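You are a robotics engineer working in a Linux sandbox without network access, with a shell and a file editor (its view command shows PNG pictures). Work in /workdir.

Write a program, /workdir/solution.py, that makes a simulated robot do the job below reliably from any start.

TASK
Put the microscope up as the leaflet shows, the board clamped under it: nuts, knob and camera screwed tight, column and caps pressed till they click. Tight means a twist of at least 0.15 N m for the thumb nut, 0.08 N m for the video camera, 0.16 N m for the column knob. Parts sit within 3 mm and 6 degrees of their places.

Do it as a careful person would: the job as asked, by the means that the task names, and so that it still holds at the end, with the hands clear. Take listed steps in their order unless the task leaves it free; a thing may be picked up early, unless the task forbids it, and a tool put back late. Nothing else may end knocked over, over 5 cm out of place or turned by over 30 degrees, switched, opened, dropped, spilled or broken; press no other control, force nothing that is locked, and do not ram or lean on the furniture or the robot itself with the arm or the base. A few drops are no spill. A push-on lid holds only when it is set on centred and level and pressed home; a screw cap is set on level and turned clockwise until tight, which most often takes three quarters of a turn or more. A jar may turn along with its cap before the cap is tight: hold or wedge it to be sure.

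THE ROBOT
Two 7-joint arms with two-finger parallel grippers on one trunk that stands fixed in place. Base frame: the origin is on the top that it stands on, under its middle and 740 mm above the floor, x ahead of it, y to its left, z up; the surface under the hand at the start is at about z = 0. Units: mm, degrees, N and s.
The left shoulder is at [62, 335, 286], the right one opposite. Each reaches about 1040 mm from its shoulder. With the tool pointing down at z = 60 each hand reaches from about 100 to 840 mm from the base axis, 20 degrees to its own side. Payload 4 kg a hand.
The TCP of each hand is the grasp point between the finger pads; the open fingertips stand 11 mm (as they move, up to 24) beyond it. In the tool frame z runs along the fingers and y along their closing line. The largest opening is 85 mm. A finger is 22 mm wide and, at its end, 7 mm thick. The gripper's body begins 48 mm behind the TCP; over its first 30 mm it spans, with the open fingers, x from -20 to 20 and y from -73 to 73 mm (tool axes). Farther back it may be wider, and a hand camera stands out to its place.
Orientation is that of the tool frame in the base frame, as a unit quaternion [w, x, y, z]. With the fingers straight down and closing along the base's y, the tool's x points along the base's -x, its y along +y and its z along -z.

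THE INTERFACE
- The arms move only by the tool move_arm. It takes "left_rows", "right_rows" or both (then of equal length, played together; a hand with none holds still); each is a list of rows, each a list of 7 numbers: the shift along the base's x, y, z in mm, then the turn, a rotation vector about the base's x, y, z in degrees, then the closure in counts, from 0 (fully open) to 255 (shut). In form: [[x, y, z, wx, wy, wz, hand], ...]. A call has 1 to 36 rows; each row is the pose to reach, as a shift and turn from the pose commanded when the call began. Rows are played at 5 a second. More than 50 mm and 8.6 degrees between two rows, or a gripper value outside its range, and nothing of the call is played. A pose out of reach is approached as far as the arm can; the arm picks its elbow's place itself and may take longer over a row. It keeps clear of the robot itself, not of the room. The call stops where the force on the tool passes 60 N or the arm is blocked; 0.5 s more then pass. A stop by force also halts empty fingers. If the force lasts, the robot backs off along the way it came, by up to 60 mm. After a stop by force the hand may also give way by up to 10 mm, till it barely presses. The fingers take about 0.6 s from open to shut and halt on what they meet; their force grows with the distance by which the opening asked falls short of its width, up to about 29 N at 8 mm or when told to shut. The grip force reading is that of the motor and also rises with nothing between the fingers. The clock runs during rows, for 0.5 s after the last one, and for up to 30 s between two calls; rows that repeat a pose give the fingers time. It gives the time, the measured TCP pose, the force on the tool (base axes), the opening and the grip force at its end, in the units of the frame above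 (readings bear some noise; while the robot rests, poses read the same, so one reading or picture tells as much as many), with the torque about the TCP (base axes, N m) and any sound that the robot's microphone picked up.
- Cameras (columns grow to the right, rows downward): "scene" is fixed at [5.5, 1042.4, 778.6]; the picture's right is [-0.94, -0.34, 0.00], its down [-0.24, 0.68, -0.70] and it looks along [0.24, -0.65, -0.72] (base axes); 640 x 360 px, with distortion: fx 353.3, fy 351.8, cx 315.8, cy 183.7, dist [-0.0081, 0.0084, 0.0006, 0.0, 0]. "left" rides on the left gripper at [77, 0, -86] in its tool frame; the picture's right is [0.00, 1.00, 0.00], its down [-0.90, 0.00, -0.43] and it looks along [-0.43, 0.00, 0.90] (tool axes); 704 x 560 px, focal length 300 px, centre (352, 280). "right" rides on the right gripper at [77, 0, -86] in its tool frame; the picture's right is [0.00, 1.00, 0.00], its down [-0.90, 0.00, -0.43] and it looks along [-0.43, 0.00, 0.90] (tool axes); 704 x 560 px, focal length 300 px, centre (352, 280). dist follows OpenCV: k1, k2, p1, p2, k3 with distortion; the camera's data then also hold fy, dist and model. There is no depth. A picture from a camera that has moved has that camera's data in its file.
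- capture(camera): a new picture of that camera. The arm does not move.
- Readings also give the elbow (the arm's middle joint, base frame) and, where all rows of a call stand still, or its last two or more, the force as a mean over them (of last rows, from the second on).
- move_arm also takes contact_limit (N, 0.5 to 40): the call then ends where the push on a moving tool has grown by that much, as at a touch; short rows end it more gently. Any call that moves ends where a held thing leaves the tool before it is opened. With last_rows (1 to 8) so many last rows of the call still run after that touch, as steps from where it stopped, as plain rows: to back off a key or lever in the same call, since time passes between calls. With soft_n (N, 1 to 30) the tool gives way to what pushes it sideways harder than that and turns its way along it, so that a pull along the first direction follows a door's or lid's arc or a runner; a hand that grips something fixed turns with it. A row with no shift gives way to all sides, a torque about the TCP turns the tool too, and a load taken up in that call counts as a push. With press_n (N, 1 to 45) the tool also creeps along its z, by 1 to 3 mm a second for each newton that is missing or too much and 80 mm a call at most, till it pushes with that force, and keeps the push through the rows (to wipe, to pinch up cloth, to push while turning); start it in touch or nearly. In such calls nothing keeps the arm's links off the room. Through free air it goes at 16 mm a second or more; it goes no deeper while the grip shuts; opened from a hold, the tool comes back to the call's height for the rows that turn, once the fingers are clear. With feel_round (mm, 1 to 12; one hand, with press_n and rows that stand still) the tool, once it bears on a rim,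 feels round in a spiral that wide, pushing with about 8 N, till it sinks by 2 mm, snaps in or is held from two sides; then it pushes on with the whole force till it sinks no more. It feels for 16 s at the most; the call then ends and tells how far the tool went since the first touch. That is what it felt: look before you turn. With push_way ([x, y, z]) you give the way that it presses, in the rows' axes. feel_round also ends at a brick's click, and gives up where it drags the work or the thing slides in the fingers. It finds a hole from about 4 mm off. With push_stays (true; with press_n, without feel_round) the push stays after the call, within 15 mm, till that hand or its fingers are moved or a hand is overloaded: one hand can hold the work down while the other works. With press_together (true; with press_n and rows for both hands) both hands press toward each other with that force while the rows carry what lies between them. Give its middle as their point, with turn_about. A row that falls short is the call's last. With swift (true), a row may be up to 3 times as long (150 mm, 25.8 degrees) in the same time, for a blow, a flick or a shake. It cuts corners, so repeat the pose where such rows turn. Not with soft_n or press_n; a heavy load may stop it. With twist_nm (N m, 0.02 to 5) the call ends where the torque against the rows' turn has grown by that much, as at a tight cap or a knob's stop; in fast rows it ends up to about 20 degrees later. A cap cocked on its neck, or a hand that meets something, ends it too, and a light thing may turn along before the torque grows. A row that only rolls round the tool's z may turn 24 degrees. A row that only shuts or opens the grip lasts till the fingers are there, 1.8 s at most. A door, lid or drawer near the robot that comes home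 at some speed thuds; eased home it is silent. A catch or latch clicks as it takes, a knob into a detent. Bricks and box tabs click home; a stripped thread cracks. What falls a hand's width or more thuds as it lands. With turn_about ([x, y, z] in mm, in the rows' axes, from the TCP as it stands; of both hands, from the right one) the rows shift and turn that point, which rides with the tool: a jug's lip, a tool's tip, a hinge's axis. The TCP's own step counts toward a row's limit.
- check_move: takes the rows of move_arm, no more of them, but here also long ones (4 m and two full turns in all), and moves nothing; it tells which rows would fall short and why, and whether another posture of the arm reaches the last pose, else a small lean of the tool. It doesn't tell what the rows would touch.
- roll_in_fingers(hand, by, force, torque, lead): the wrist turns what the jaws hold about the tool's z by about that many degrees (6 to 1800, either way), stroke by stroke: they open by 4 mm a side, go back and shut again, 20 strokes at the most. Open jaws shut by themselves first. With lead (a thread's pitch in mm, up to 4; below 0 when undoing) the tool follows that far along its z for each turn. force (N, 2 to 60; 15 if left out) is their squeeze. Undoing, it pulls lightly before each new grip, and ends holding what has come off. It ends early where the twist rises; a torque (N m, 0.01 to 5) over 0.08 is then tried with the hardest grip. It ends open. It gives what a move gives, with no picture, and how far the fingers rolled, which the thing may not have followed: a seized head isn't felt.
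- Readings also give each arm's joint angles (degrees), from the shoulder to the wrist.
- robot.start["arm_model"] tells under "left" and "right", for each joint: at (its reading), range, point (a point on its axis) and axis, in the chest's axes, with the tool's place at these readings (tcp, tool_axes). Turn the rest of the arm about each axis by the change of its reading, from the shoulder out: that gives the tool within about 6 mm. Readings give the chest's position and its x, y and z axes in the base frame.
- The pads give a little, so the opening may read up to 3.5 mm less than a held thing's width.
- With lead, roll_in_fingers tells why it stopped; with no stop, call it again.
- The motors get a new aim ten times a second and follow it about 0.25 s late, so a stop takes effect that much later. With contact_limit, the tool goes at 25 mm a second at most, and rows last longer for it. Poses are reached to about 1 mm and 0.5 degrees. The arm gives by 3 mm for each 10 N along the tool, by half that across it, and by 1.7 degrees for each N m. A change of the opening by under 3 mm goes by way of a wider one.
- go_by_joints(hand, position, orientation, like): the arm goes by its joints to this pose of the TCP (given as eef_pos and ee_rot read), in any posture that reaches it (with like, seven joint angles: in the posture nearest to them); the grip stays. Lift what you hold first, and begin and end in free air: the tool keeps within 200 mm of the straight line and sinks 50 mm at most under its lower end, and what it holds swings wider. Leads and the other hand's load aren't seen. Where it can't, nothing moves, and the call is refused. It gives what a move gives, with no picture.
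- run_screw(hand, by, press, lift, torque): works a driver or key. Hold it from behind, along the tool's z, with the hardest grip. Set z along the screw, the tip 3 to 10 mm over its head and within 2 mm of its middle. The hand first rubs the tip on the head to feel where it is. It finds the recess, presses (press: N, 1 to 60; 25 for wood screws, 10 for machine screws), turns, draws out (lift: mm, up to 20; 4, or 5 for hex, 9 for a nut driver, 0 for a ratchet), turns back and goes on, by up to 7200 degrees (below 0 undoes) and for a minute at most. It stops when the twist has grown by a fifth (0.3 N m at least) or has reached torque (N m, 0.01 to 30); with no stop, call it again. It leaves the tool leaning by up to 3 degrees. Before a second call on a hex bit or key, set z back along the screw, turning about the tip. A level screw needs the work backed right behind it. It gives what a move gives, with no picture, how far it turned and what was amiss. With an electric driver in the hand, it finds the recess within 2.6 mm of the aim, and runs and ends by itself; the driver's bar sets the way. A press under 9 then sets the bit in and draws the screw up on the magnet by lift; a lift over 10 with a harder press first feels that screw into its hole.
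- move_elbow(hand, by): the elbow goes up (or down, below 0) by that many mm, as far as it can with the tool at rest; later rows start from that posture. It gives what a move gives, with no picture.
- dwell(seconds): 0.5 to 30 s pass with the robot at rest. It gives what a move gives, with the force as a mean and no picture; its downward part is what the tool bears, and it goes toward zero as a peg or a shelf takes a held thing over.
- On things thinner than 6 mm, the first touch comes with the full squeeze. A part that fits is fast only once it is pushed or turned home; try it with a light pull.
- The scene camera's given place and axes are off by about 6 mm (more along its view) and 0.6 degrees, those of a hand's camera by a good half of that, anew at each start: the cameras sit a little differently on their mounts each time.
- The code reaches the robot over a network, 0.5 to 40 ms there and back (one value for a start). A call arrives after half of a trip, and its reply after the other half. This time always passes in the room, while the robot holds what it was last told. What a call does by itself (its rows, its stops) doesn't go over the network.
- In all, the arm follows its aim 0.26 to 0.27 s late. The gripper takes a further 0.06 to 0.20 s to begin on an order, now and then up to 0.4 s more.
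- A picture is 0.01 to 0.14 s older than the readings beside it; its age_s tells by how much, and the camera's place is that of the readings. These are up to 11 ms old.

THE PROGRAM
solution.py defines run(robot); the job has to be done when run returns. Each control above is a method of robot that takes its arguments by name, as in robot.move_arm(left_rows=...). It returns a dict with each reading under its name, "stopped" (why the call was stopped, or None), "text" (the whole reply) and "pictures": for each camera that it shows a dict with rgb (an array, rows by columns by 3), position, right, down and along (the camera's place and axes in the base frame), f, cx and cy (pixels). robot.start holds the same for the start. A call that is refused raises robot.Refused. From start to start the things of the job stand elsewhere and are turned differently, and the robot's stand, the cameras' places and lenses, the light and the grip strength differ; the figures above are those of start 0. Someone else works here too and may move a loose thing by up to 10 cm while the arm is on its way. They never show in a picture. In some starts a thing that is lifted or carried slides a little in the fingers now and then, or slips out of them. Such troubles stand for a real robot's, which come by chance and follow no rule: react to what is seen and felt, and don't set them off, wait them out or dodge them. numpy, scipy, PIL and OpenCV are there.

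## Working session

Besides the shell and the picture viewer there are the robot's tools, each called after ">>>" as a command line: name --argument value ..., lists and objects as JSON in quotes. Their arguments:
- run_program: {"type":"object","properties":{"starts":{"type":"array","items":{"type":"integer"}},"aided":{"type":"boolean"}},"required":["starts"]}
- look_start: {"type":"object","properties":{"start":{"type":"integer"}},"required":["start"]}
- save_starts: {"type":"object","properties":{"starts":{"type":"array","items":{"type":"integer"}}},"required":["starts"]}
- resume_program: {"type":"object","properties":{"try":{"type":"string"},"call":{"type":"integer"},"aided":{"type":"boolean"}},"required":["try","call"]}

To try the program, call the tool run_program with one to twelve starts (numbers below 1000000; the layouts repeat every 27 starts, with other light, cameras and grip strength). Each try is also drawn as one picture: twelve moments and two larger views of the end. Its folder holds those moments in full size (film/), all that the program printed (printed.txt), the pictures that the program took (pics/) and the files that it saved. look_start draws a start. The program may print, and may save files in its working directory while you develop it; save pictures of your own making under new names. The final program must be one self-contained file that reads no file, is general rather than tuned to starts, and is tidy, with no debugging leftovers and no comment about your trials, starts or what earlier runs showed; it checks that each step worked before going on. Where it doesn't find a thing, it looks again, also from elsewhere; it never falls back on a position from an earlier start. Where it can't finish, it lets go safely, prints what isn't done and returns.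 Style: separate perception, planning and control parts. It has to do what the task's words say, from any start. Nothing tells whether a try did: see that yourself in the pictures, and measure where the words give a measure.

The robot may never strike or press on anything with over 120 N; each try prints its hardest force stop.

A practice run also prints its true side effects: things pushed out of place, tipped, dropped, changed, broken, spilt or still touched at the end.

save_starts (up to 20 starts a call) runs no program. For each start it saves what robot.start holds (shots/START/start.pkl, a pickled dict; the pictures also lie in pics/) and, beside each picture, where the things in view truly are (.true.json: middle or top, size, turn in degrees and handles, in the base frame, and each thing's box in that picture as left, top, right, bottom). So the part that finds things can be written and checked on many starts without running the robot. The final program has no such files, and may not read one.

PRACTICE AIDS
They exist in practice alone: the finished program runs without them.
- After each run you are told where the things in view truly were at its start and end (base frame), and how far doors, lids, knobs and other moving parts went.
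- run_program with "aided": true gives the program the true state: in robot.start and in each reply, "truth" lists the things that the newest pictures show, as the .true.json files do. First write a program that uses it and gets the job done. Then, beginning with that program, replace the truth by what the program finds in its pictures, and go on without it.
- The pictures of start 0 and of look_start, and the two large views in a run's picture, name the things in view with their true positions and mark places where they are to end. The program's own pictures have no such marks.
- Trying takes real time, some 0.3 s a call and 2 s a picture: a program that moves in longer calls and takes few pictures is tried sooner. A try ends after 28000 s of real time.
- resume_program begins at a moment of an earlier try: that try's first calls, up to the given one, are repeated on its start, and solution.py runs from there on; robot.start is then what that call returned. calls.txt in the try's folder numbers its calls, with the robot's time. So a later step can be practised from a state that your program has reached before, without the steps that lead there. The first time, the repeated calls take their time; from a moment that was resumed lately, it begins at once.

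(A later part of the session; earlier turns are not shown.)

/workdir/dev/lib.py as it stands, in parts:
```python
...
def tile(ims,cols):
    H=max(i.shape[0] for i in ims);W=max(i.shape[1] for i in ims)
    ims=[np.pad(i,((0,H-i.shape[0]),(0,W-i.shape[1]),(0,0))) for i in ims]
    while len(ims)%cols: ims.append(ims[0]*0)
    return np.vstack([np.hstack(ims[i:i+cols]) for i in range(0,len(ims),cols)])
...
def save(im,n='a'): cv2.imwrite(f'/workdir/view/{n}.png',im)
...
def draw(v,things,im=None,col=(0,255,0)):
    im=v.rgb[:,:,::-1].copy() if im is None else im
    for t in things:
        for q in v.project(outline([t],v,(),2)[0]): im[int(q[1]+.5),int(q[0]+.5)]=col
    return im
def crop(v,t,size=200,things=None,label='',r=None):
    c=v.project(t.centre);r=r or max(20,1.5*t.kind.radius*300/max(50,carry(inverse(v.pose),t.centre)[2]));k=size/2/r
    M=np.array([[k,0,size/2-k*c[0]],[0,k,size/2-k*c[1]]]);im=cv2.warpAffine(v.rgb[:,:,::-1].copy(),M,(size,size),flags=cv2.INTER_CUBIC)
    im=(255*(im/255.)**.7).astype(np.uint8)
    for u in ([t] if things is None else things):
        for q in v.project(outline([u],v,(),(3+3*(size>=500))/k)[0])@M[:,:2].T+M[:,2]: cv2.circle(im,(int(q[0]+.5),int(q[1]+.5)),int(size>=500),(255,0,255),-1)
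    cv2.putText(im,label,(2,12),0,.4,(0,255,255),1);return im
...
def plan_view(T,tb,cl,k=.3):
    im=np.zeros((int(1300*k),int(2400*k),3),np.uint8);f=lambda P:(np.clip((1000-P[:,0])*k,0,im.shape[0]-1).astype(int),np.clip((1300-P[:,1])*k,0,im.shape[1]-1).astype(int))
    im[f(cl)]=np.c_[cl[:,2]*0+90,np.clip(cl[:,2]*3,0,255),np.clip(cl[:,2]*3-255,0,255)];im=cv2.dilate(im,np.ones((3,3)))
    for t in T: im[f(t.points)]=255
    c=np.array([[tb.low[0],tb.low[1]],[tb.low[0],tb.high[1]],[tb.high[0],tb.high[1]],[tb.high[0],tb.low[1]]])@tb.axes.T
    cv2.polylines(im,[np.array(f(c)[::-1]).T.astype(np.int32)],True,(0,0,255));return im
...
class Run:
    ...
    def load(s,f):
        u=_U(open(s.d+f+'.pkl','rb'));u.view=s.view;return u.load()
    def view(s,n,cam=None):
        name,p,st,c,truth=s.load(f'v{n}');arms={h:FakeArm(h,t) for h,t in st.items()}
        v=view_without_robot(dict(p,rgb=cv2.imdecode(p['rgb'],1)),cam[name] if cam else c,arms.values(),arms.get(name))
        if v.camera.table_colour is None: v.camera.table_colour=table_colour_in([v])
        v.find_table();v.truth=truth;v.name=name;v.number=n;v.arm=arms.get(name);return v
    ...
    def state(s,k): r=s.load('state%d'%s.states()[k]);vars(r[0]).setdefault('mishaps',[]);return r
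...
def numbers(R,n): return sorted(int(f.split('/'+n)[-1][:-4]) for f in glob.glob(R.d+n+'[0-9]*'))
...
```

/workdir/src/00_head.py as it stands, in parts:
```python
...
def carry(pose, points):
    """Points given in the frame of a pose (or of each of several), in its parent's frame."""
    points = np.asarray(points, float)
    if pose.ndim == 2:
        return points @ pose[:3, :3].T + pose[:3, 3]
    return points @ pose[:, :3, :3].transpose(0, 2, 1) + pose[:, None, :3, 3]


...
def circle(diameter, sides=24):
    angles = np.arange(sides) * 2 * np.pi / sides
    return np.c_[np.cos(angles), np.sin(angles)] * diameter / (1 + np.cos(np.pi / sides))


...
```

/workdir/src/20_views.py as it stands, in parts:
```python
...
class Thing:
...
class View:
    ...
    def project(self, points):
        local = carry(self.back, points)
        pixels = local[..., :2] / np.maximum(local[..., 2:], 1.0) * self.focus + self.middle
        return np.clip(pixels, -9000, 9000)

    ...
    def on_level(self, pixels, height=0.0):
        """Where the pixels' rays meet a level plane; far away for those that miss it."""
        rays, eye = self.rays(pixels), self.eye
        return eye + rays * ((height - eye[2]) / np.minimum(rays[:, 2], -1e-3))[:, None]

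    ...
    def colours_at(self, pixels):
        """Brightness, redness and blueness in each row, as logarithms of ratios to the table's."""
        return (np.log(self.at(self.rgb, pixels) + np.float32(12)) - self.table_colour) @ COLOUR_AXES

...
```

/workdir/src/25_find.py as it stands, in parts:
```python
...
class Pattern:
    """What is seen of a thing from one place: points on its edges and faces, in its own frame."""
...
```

```bash
cd /workdir && python - <<'E'
exec(open('dev/lib.py').read())
for s in (108,109,110,113,114,116,117,118):
    R=Run(f'030_start{s}');v=R.view(1);tb=R.state(0)[0].table;print(s,v.eye.round(),tb.low.round(),tb.high.round())
R=Run('030_start110');room=R.state(-1)[0];v=R.view(1);im=v.rgb[:,:,::-1].copy()
for z in (0,100,200,296): cv2.circle(im,tuple(v.project(np.array([324,637,z])).astype(int).tolist()),3,(0,0,255),-1)
save(tile([plan_view(room.things,room.table,room.clutter),im,cv2.resize(cv2.imread(sorted(glob.glob('runs/030_start110/film/*'))[-3]),(640,400)),Run('030_start109').view(1).rgb[:,:,::-1]],2))
E
ls runs/030_start110/film
```

```text
108 [-120.  912.  852.] [  -75. -1057.] [709. 913.]
109 [  47.  917. 1159.] [ -79. -645.] [ 705. 1287.]
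110 [  45. -860.  779.] [  -76. -1239.] [707. 411.]
113 [-100.    0. 1059.] [  -78. -1228.] [703. 712.]
114 [ -304. -1042.  1522.] [  -78. -1228.] [705. 515.]
116 [-103.  -45. 1085.] [ -139. -1232.] [707. 554.]
117 [  43. -372. 1485.] [ -226. -1393.] [551. 256.]
118 [-260. -238. 1414.] [  -78. -1229.] [707. 515.]
00_0s.png
01_56s.png
02_128s.png
03_205s.png
04_328s.png
05_512s.png
06_708s.png
07_922s.png
08_1144s.png
09_1411s.png
10_1767s.png
11_2126s.png
```

View /workdir/view/a.png

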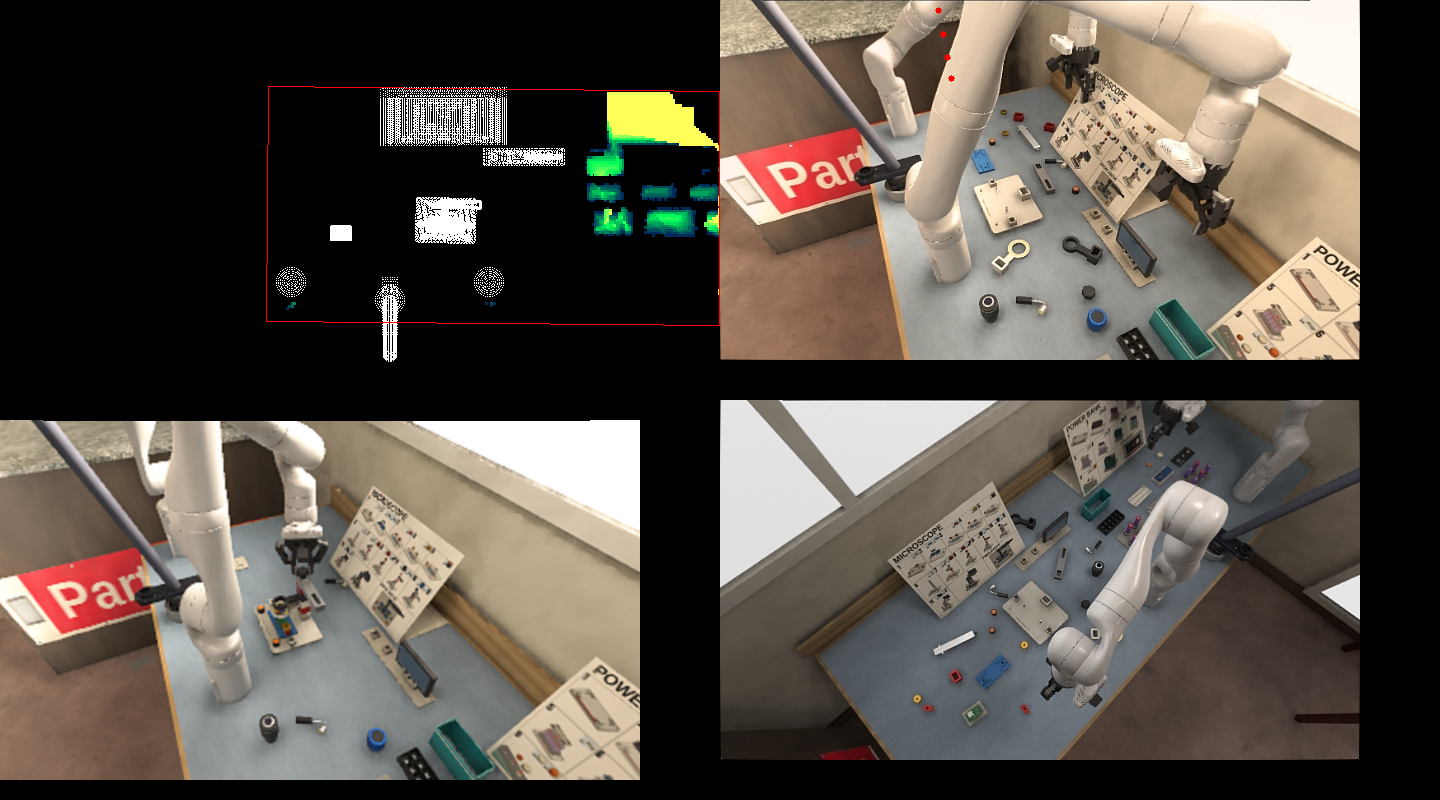

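```bash
cd /workdir && python - <<'E'
exec(open('dev/lib.py').read())
v=Run('030_start110').view(1);print(v.on_level(np.array([[2.,57],[130,27]]),285))
E
./sm 030_start109 "== video" | head -22; ./ctx 030_start109 "come off" 12 0 130; ./sm 030_start112 "== screen bracket" | grep -v -E "exact|measure" | head -64
```

```text
[[-401.46  540.28  285.  ]
 [ -10.95  635.35  285.  ]]
== video camera call 857 t 1568 cpu 56
 PLAN video camera left cost 3.9 w 41 z [-57 0 -82] tip [-5.7 0 16.3] from [161 346.1 20.4] 0s
 again v77 video camera True marks 0.59 delta [-3.6 1.8 0 0 0 0]
 held v78 video camera True marks 0.67 0.67 0.67 0.53 delta [0.1 -0.1 -0.7 0.2 -0.2 -0]
 measure v78 foot True marks 0.67 0.05 0.06 delta [-0.2 -0.8 0 0 0 -0]
 exact zoom lens [-0.1 -0.4 0 0 -0.1 0]
 lowered video camera to -0.1 side [0.2 0.4]
 measure v79 foot True marks 0.66 0.04 delta [1 1.5 0 0 0 -0.4]
 exact zoom lens [-0.4 -0.7 0 0 0 -0]
 sits v79 video camera False marks 0.00 0.01 delta [0 0 0 0 0 -0]
 measure v80 foot True marks 0.64 0.40 delta [-0.8 -1 0 0 0 0.2]
 exact zoom lens [-0.2 -0.9 0 0 0 0]
video camera: the part has come off its thread
== video camera call 904 t 1636 cpu 58
 fallen v84 x4 0.55 [444 266 20] [-10 1 -0]; 0.54 [444 266 20] [-10 1 0]; 37s
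 fallen v88 x4 0.60 [444 268 20] [-10 1 0]; 0.60 [444 268 20] [-10 -1 0]; 6s
 SEEK video camera [300.2 686.1 168.6] v88 (array([444.4, 267.9, 20.2]), array([-1 , 0.1, 0]))
video camera: no hand can bring the part to its place
== video camera call 924 t 1722 cpu 103
 fallen v92 x4 0.45 [444 268 20] [-10 1 0]; 0.39 [447 266 20] [-10 1 0]; 12s
 fallen v96 x4 0.61 [444 268 20] [-10 1 0]; 0.61 [444 268 20] [-10 1 0]; 6s
 SEEK video camera [444.4 267.9 20.2] v96 (array([444.2, 267.8, 20.2]), array([-1 , 0.1, 0]))
 #893 1622 l 1x[0 0 0 0 0 0 83] -> [301 684.7 250.4] F [0.1 0.7 0] Tz -0.01 op 57.2 g0 q3 -1 
 #894 1622 l 1x[-0.6 2.3 -8.4 -0.1 -0.1 0.3 83] -> [299.4 686.4 241.9] F [-1.7 0.9 0.6] Tz 0.02 op 57.2 g0 q3 0 
 #895 1626 l 15x[1.1 0.6 -57.9 -0.1 -0.1 -0.2 83] conta=3.5 -> [301 687.4 184] F [-0.5 -0.1 -0.6] Tz 0.03 op 57.2 g0 q3 0 
 #896 1627 l 1x[-0.3 -0.2 0 0.1 0.1 0.1 83] -> [300.9 687.5 184.4] F [0.2 0.2 -0.4] Tz 0.00 op 57.2 g0 q3 0 
 #897 1628 l 1x[-0.3 -0.3 -0.3 0.1 0.1 0.1 83] -> [300.5 686.3 184.2] F [0.4 0.1 0.3] Tz 0.01 op 57.2 g0 q3 0 
 #898 1628 l 1x[0 0.5 -0.1 -0.1 -0.1 -0.2 83] -> [300.5 686.3 184.3] F [-0.5 -0.5 -0.4] Tz -0.01 op 57.2 g0 q3 0 
 #899 1629 l 1x[0 0.5 -0.2 0 -0.1 -0.1 83] -> [299.7 686.8 184] F [-0.8 -0.3 1] Tz -0.02 op 57.2 g0 q3 0 
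 #900 1630 l 1x[0.5 0.1 0 0 -0.1 0.2 83] -> [300.6 687.6 183.9] F [-0.3 -0.1 -0.8] Tz -0.02 op 57.2 g0 q3 0 
 #901 1631 l 4x[-0.1 -0.6 -3.9 -0.1 -0.1 0.3 83] conta=3.5 -> [300.9 687.2 179.3] F [-0.7 -0.4 0.2] Tz 0.02 op 57.2 g0 q3 0 
 #902 1632 l 1x[0 0 0 0 0 0 255] -> [300.9 687.2 179.4] F [0.6 -0.5 -0.4] Tz -0.03 op 0.1 g25 q3 0 
 #903 1634 l 1x[0 0 0 0 0 0 83] -> [300.9 687.2 179.3] F [0.2 0 -0.2] Tz 0.05 op 57.9 g0 q3 0 
 #904 1636 l 9x[-0.5 0.2 70 0 0 0 83] -> [299.9 687.3 250.2] F [0.1 -0.1 -0.1] Tz -0.04 op 57.9 g0 q3 0 
video camera: the part has come off its thread
== screen bracket call 651 t 1142 cpu 60
 PLAN screen bracket left cost 3.0 w 28 z [0 0 -100] tip [7.1 0 3] from [462.4 -115.3 10] 1s
 again v73 screen bracket False marks 0.02 0.06 delta [0 0 0 0 0 -0]
screen bracket: the part is no longer where it was seen
== screen bracket call 657 t 1157 cpu 60
 fallen v77 x4 0.78 [462 -115 10] [0 0 -10]; 0.78 [462 -115 10] [0 0 10]; 9s
 fallen v81 x4 0.63 [462 -115 10] [0 0 10]; 0.62 [462 -115 10] [0 0 -10]; 10s
 SEEK screen bracket [462.4 -115.3 10] v81 (array([461.9, -114.8, 10]), array([-0., -0., 1]))
 PLAN screen bracket left cost 3.7 w 28 z [0 0 -100] tip [7.1 0 3] from [461.9 -114.8 10] 1s
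 again v82 screen bracket False marks 0.00 0.05 delta [0 0 0 0 0 -0]
screen bracket: the part is no longer where it was seen
== screen bracket call 691 t 1279 cpu 81
 fallen v86 x4 0.78 [462 -115 10] [0 0 -10]; 0.77 [462 -115 10] [0 0 10]; 8s
 fallen v90 x4 0.63 [462 -115 10] [0 0 -10]; 0.63 [462 -115 10] [0 0 -10]; 9s
 SEEK screen bracket [461.9 -114.8 10] v90 (array([462 , -114.9, 10]), array([-0., 0., -1]))
screen bracket: no hand can bring the part to its place
== screen bracket call 716 t 1362 cpu 100
 fallen v94 x4 0.77 [462 -115 10] [0 0 -10]; 0.76 [462 -115 10] [0 0 10]; 8s
 fallen v98 x4 0.62 [462 -115 10] [0 0 -10]; 0.62 [462 -115 10] [0 0 -10]; 10s
 SEEK screen bracket [462 -114.9 10] v98 (array([461.9, -114.8, 10]), array([0., -0., -1]))
 PLAN screen bracket VIA [265 128.7 18] left cost 15.2 w 28 z [-71 0 71] tip [65.8 0 11] from [461.9 -114.8 10] 2s
 again v99 screen bracket True marks 0.79 0.45 0.79 delta [-0.6 0.1 -0.1 -0.3 -0.4 -0.1]
 held v100 screen bracket True marks 0.82 0.83 0.82 0.83 delta [-0.5 0.1 0.1 -0.2 0.1 -0]
 lowered screen bracket to -1.0 side [0.3 1.1]
== screen bracket call 766 t 1514 cpu 122
 PLAN screen bracket left cost 5.0 w 28 z [-71 0 -71] tip [39.5 0 10.7] from [260 120 68.5] 0s
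 again v101 screen bracket True marks 0.73 0.76 delta [-0.4 0.1 -0.9 0.3 0 0]
 held v102 screen bracket True marks 0.70 0.69 0.69 0.68 delta [-0.2 0 0.8 -0.1 0.5 -0]
 lowered screen bracket to 0.9 side [0.3 0.3]
 sits v103 screen bracket True marks 0.74 0.71 delta [0.1 0.2 1.6 0.6 1.8 -0.2]
screen bracket: done
== column knob call 793 t 1560 cpu 123
 PLAN column knob left cost 1.5 w 32 z [0 0 -100] tip [0 0 8] from [179.4 -27.2 14] 0s
 again v104 column knob True marks 0.62 0.63 delta [-0.7 -0.1 0 0 0 0]
 held v105 column knob True marks 0.53 0.54 0.53 0.58 delta [0.2 -0.1 -0.1 -0.1 -0.8 0]
 lowered column knob to 0.8 side [0 -0.1]
 sits v106 column knob True marks 0.57 0.53 delta [0.1 0 0 -0.1 0.4 -0]
column knob: done
== zoom lens call 931 t 1815 cpu 125
 PLAN zoom lens left cost 0.8 w 40 z [0 0 -100] tip [0 0 36] from [554.3 49.9 41] 0s
 again v108 zoom lens True marks 0.84 0.86 delta [0.7 0.3 0 0 0 0]
 held v109 zoom lens True marks 0.71 0.71 0.71 0.71 delta [-0.3 0.5 0.2 0.6 0.4 0]
 lowered zoom lens to -0.5 side [-0.1 -0.3]
 sits v110 zoom lens True marks 0.70 0.71 delta [0.6 -0.9 0 -2.1 -0.7 0]
zoom lens: done
== video camera call 957 t 1857 cpu 127
 PLAN video camera left cost 1.0 w 41 z [-12 0 -99] tip [-1.2 0 11.3] from [617.4 -32.7 20.4] 0s
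 again v111 video camera True marks 0.66 0.66 delta [-0.5 -0.1 0 0 0 -0]
 held v112 video camera True marks 0.59 0.59 0.59 0.59 delta [0 -0.1 0.2 -0.1 0.1 -0]
 lowered video camera to -0.4 side [0.5 0.5]
 sits v113 video camera True marks 0.82 0.81 delta [1.4 0.1 -0.1 -1.3 -2.5 0]
video camera: done
== right side lamp call 1061 t 2047 cpu 130
 PLAN right side lamp VIA [272 159.5 6.1] right cost 15.2 w 12 z [0 99 -12] tip [0 2.7 27.8] from [455.7 72.3 12.1] 6s
 again v115 side lamp True marks 0.38 0.08 delta [-0.9 1.4 -1 1.9 0.6 0]
 held v116 side lamp True marks 0.53 0.52 0.53 0.49 delta [-0.7 3.3 0.2 3 1.3 -0.1]
 lowered side lamp to -0.3 side [0 0.3]
== right side lamp call 1086 t 2097 cpu 136
 PLAN right side lamp left cost 9.8 w 12 z [0 42 -91] tip [0 -8.1 30.9] from [280 120 7.8] 1s
 again v117 side lamp False marks 0.22 0.02 delta [0 0 0 0 0 0]
right side lamp: the part is no longer where it was seen
== right side lamp call 1095 t 2120 cpu 137
 fallen v121 x4 0.53 [262 121 8] [0 10 0]; 0.47 [262 121 8] [0 10 0]; 11s
 fallen v125 x4 0.56 [262 121 8] [0 10 0]; 0.56 [262 121 8] [0 10 0]; 5s
```

```bash
cd /workdir && ./ctx 030_start109 "lowered video" 2 5 140; ./sm 030_start112 "call 1095 " | grep -v -E "exact|measure|fallen" | sed -n 3,30p; python - <<'E'
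exec(open('dev/lib.py').read())
R=Run('030_start112');ims=[]
for n in (73,117):
    t,v,*_=R.load('again%d'%n);ims.append(cv2.resize(draw(v,[t]),None,fx=.6,fy=.6,interpolation=cv2.INTER_AREA));p=Pattern(t,v.eye,150);c=v.colours_at(v.project(carry(t.pose,p.spots)));print(n,np.percentile(c,(10,50,90),axis=0).T.round(2).tolist(),v.table_colour-v.camera.table_colour)
print(numbers(R,'sits')[-6:])
for n in numbers(R,'sits')[-5:-1]:
    t,p,v,_=R.load('sits%d'%n);ims.append(crop(v,Thing(t.kind,p),336,label=str(n),r=130))
save(tile(ims,3))
E
```

```text
 #883 1604 l 1x[0.4 0.1 0.3 0 0 0.1 255] -> [297.3 693.3 191.1] F [0 0.8 -1] Tz 0.01 op 41.5 g31 q3 3 
 #884 1607 l 10x[0 0 -11.6 0 0 0 255] conta=3.5 -> [297.4 693 183.9] F [-0.8 -1.8 0.3] Tz -0.01 op 41.5 g30 q3 3 TOUCH 
 lowered video camera to -0.1 side [0.2 0.4]
 #885 1611 l 17x[9.8 -8.8 0 -0.2 0.2 -140 255] twist=0.14400000000000002 press=4.0 -> [307.4 683.8 183.7] F [-0.2 -0.6 0.3] Tz 0.01 op 41.5 
 #886 1612 l 6x[0 0 0 0 0 0 255] press=1.0 -> [307.4 683.6 183.8] F [-0.2 -0.4 -0.6] Tz 0.00 op 41.5 g31 q3 -16 
 #887 1613 l 1x[0 0 0 0 0 0 83] -> [307.4 683.6 183] F [-0.1 0.4 0.5] Tz 0.00 op 57.5 g0 q3 -16 
 #888 1616 l 9x[37.7 -13.6 57.4 0 0 0 83] -> [345.3 670.4 240.4] F [0.5 -0.2 -0.5] Tz 0.00 op 57.5 g0 q3 -16 
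 measure v79 foot True marks 0.66 0.04 delta [1 1.5 0 0 0 -0.4]
 PLAN right side lamp VIA [477.3 98.9 4.6] right cost 15.5 w 12 z [0 -82 -57] tip [0 0.2 28] from [262.3 121.1 7.8] 18s
 again v126 side lamp True marks 0.49 0.06 delta [-0.6 -0.1 -0.4 0.3 -0.5 -0.7]
 held v127 side lamp True marks 0.33 0.33 0.33 0.33 delta [0.2 0.2 0.1 0.1 -0.6 -0.1]
 lowered side lamp to 0.1 side [0.1 0.4]
== right side lamp call 1147 t 2274 cpu 172
 PLAN right side lamp left cost 7.1 w 12 z [-71 0 -71] tip [-3.1 0 26.8] from [477.2 90.3 43.9] 2s
 again v128 side lamp True marks 0.47 0.17 delta [-4.7 0.4 0 0 0 0.4]
 held v129 side lamp True marks 0.39 0.39 0.38 0.36 delta [0 0 -0.1 0 0.2 0.1]
 lowered side lamp to -0.9 side [0.6 -3.3]
 sits v130 side lamp False marks 0.51 0.63 delta [-4.7 0.4 -0.2 0.6 1.5 -0.3]
right side lamp: the part doesn't sit in its place
== right side lamp call 1183 t 2342 cpu 176
 PLAN right side lamp left cost 5.6 w 18 z [-11 28 -95] tip [-24.8 4.2 47.5] from [400.6 427.8 53.1] 1s
 again v131 side lamp True marks 0.59 0.10 delta [1.7 0.7 0 0.4 -0.5 0.3]
 held v132 side lamp True marks 0.51 0.49 0.50 0.51 delta [0.6 0.3 -1.1 0.1 -0.7 -0.4]
 lowered side lamp to -24.8 side [-1.4 6.4]
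 sits v133 side lamp False marks 0.06 0.30 delta [0 0 0 0 0 0]
right side lamp: the part doesn't sit in its place
== right side lamp call 1208 t 2399 cpu 178
right side lamp: done
== left side lamp call 1208 t 2399 cpu 178
 PLAN left side lamp VIA [477.3 98.9 4.6] left cost 12.9 w 12 z [0 -57 -82] tip [0 3 25.3] from [36.1 104.9 7.8] 3s
 again v134 side lamp True marks 0.54 0.04 0.53 delta [0.3 -0.3 0 -0.5 0.1 0.2]
 held v135 side lamp True marks 0.47 0.52 0.50 0.48 delta [0 0.1 0 0.2 0.5 0.3]
 lowered side lamp to 0.4 side [0 -0.4]
== left side lamp call 1246 t 2476 cpu 182
 PLAN left side lamp left cost 1.6 w 12 z [0 0 -100] tip [0 0 22.5] from [474.9 90.3 43.8] 0s
 again v136 side lamp True marks 0.58 0.18 delta [-0.4 -0.3 0 0 0 0.3]
73 [[0.35, 0.38, 0.41], [0.08, 0.09, 0.09], [-0.08, -0.07, -0.07]] [-0.17 -0.19 -0.22]
117 [[-1.04, -0.15, -0.04], [0.0, 0.01, 0.1], [-0.09, -0.02, 0.0]] [0.08 0.08 0.07]
[110, 113, 130, 133, 138, 142]
```

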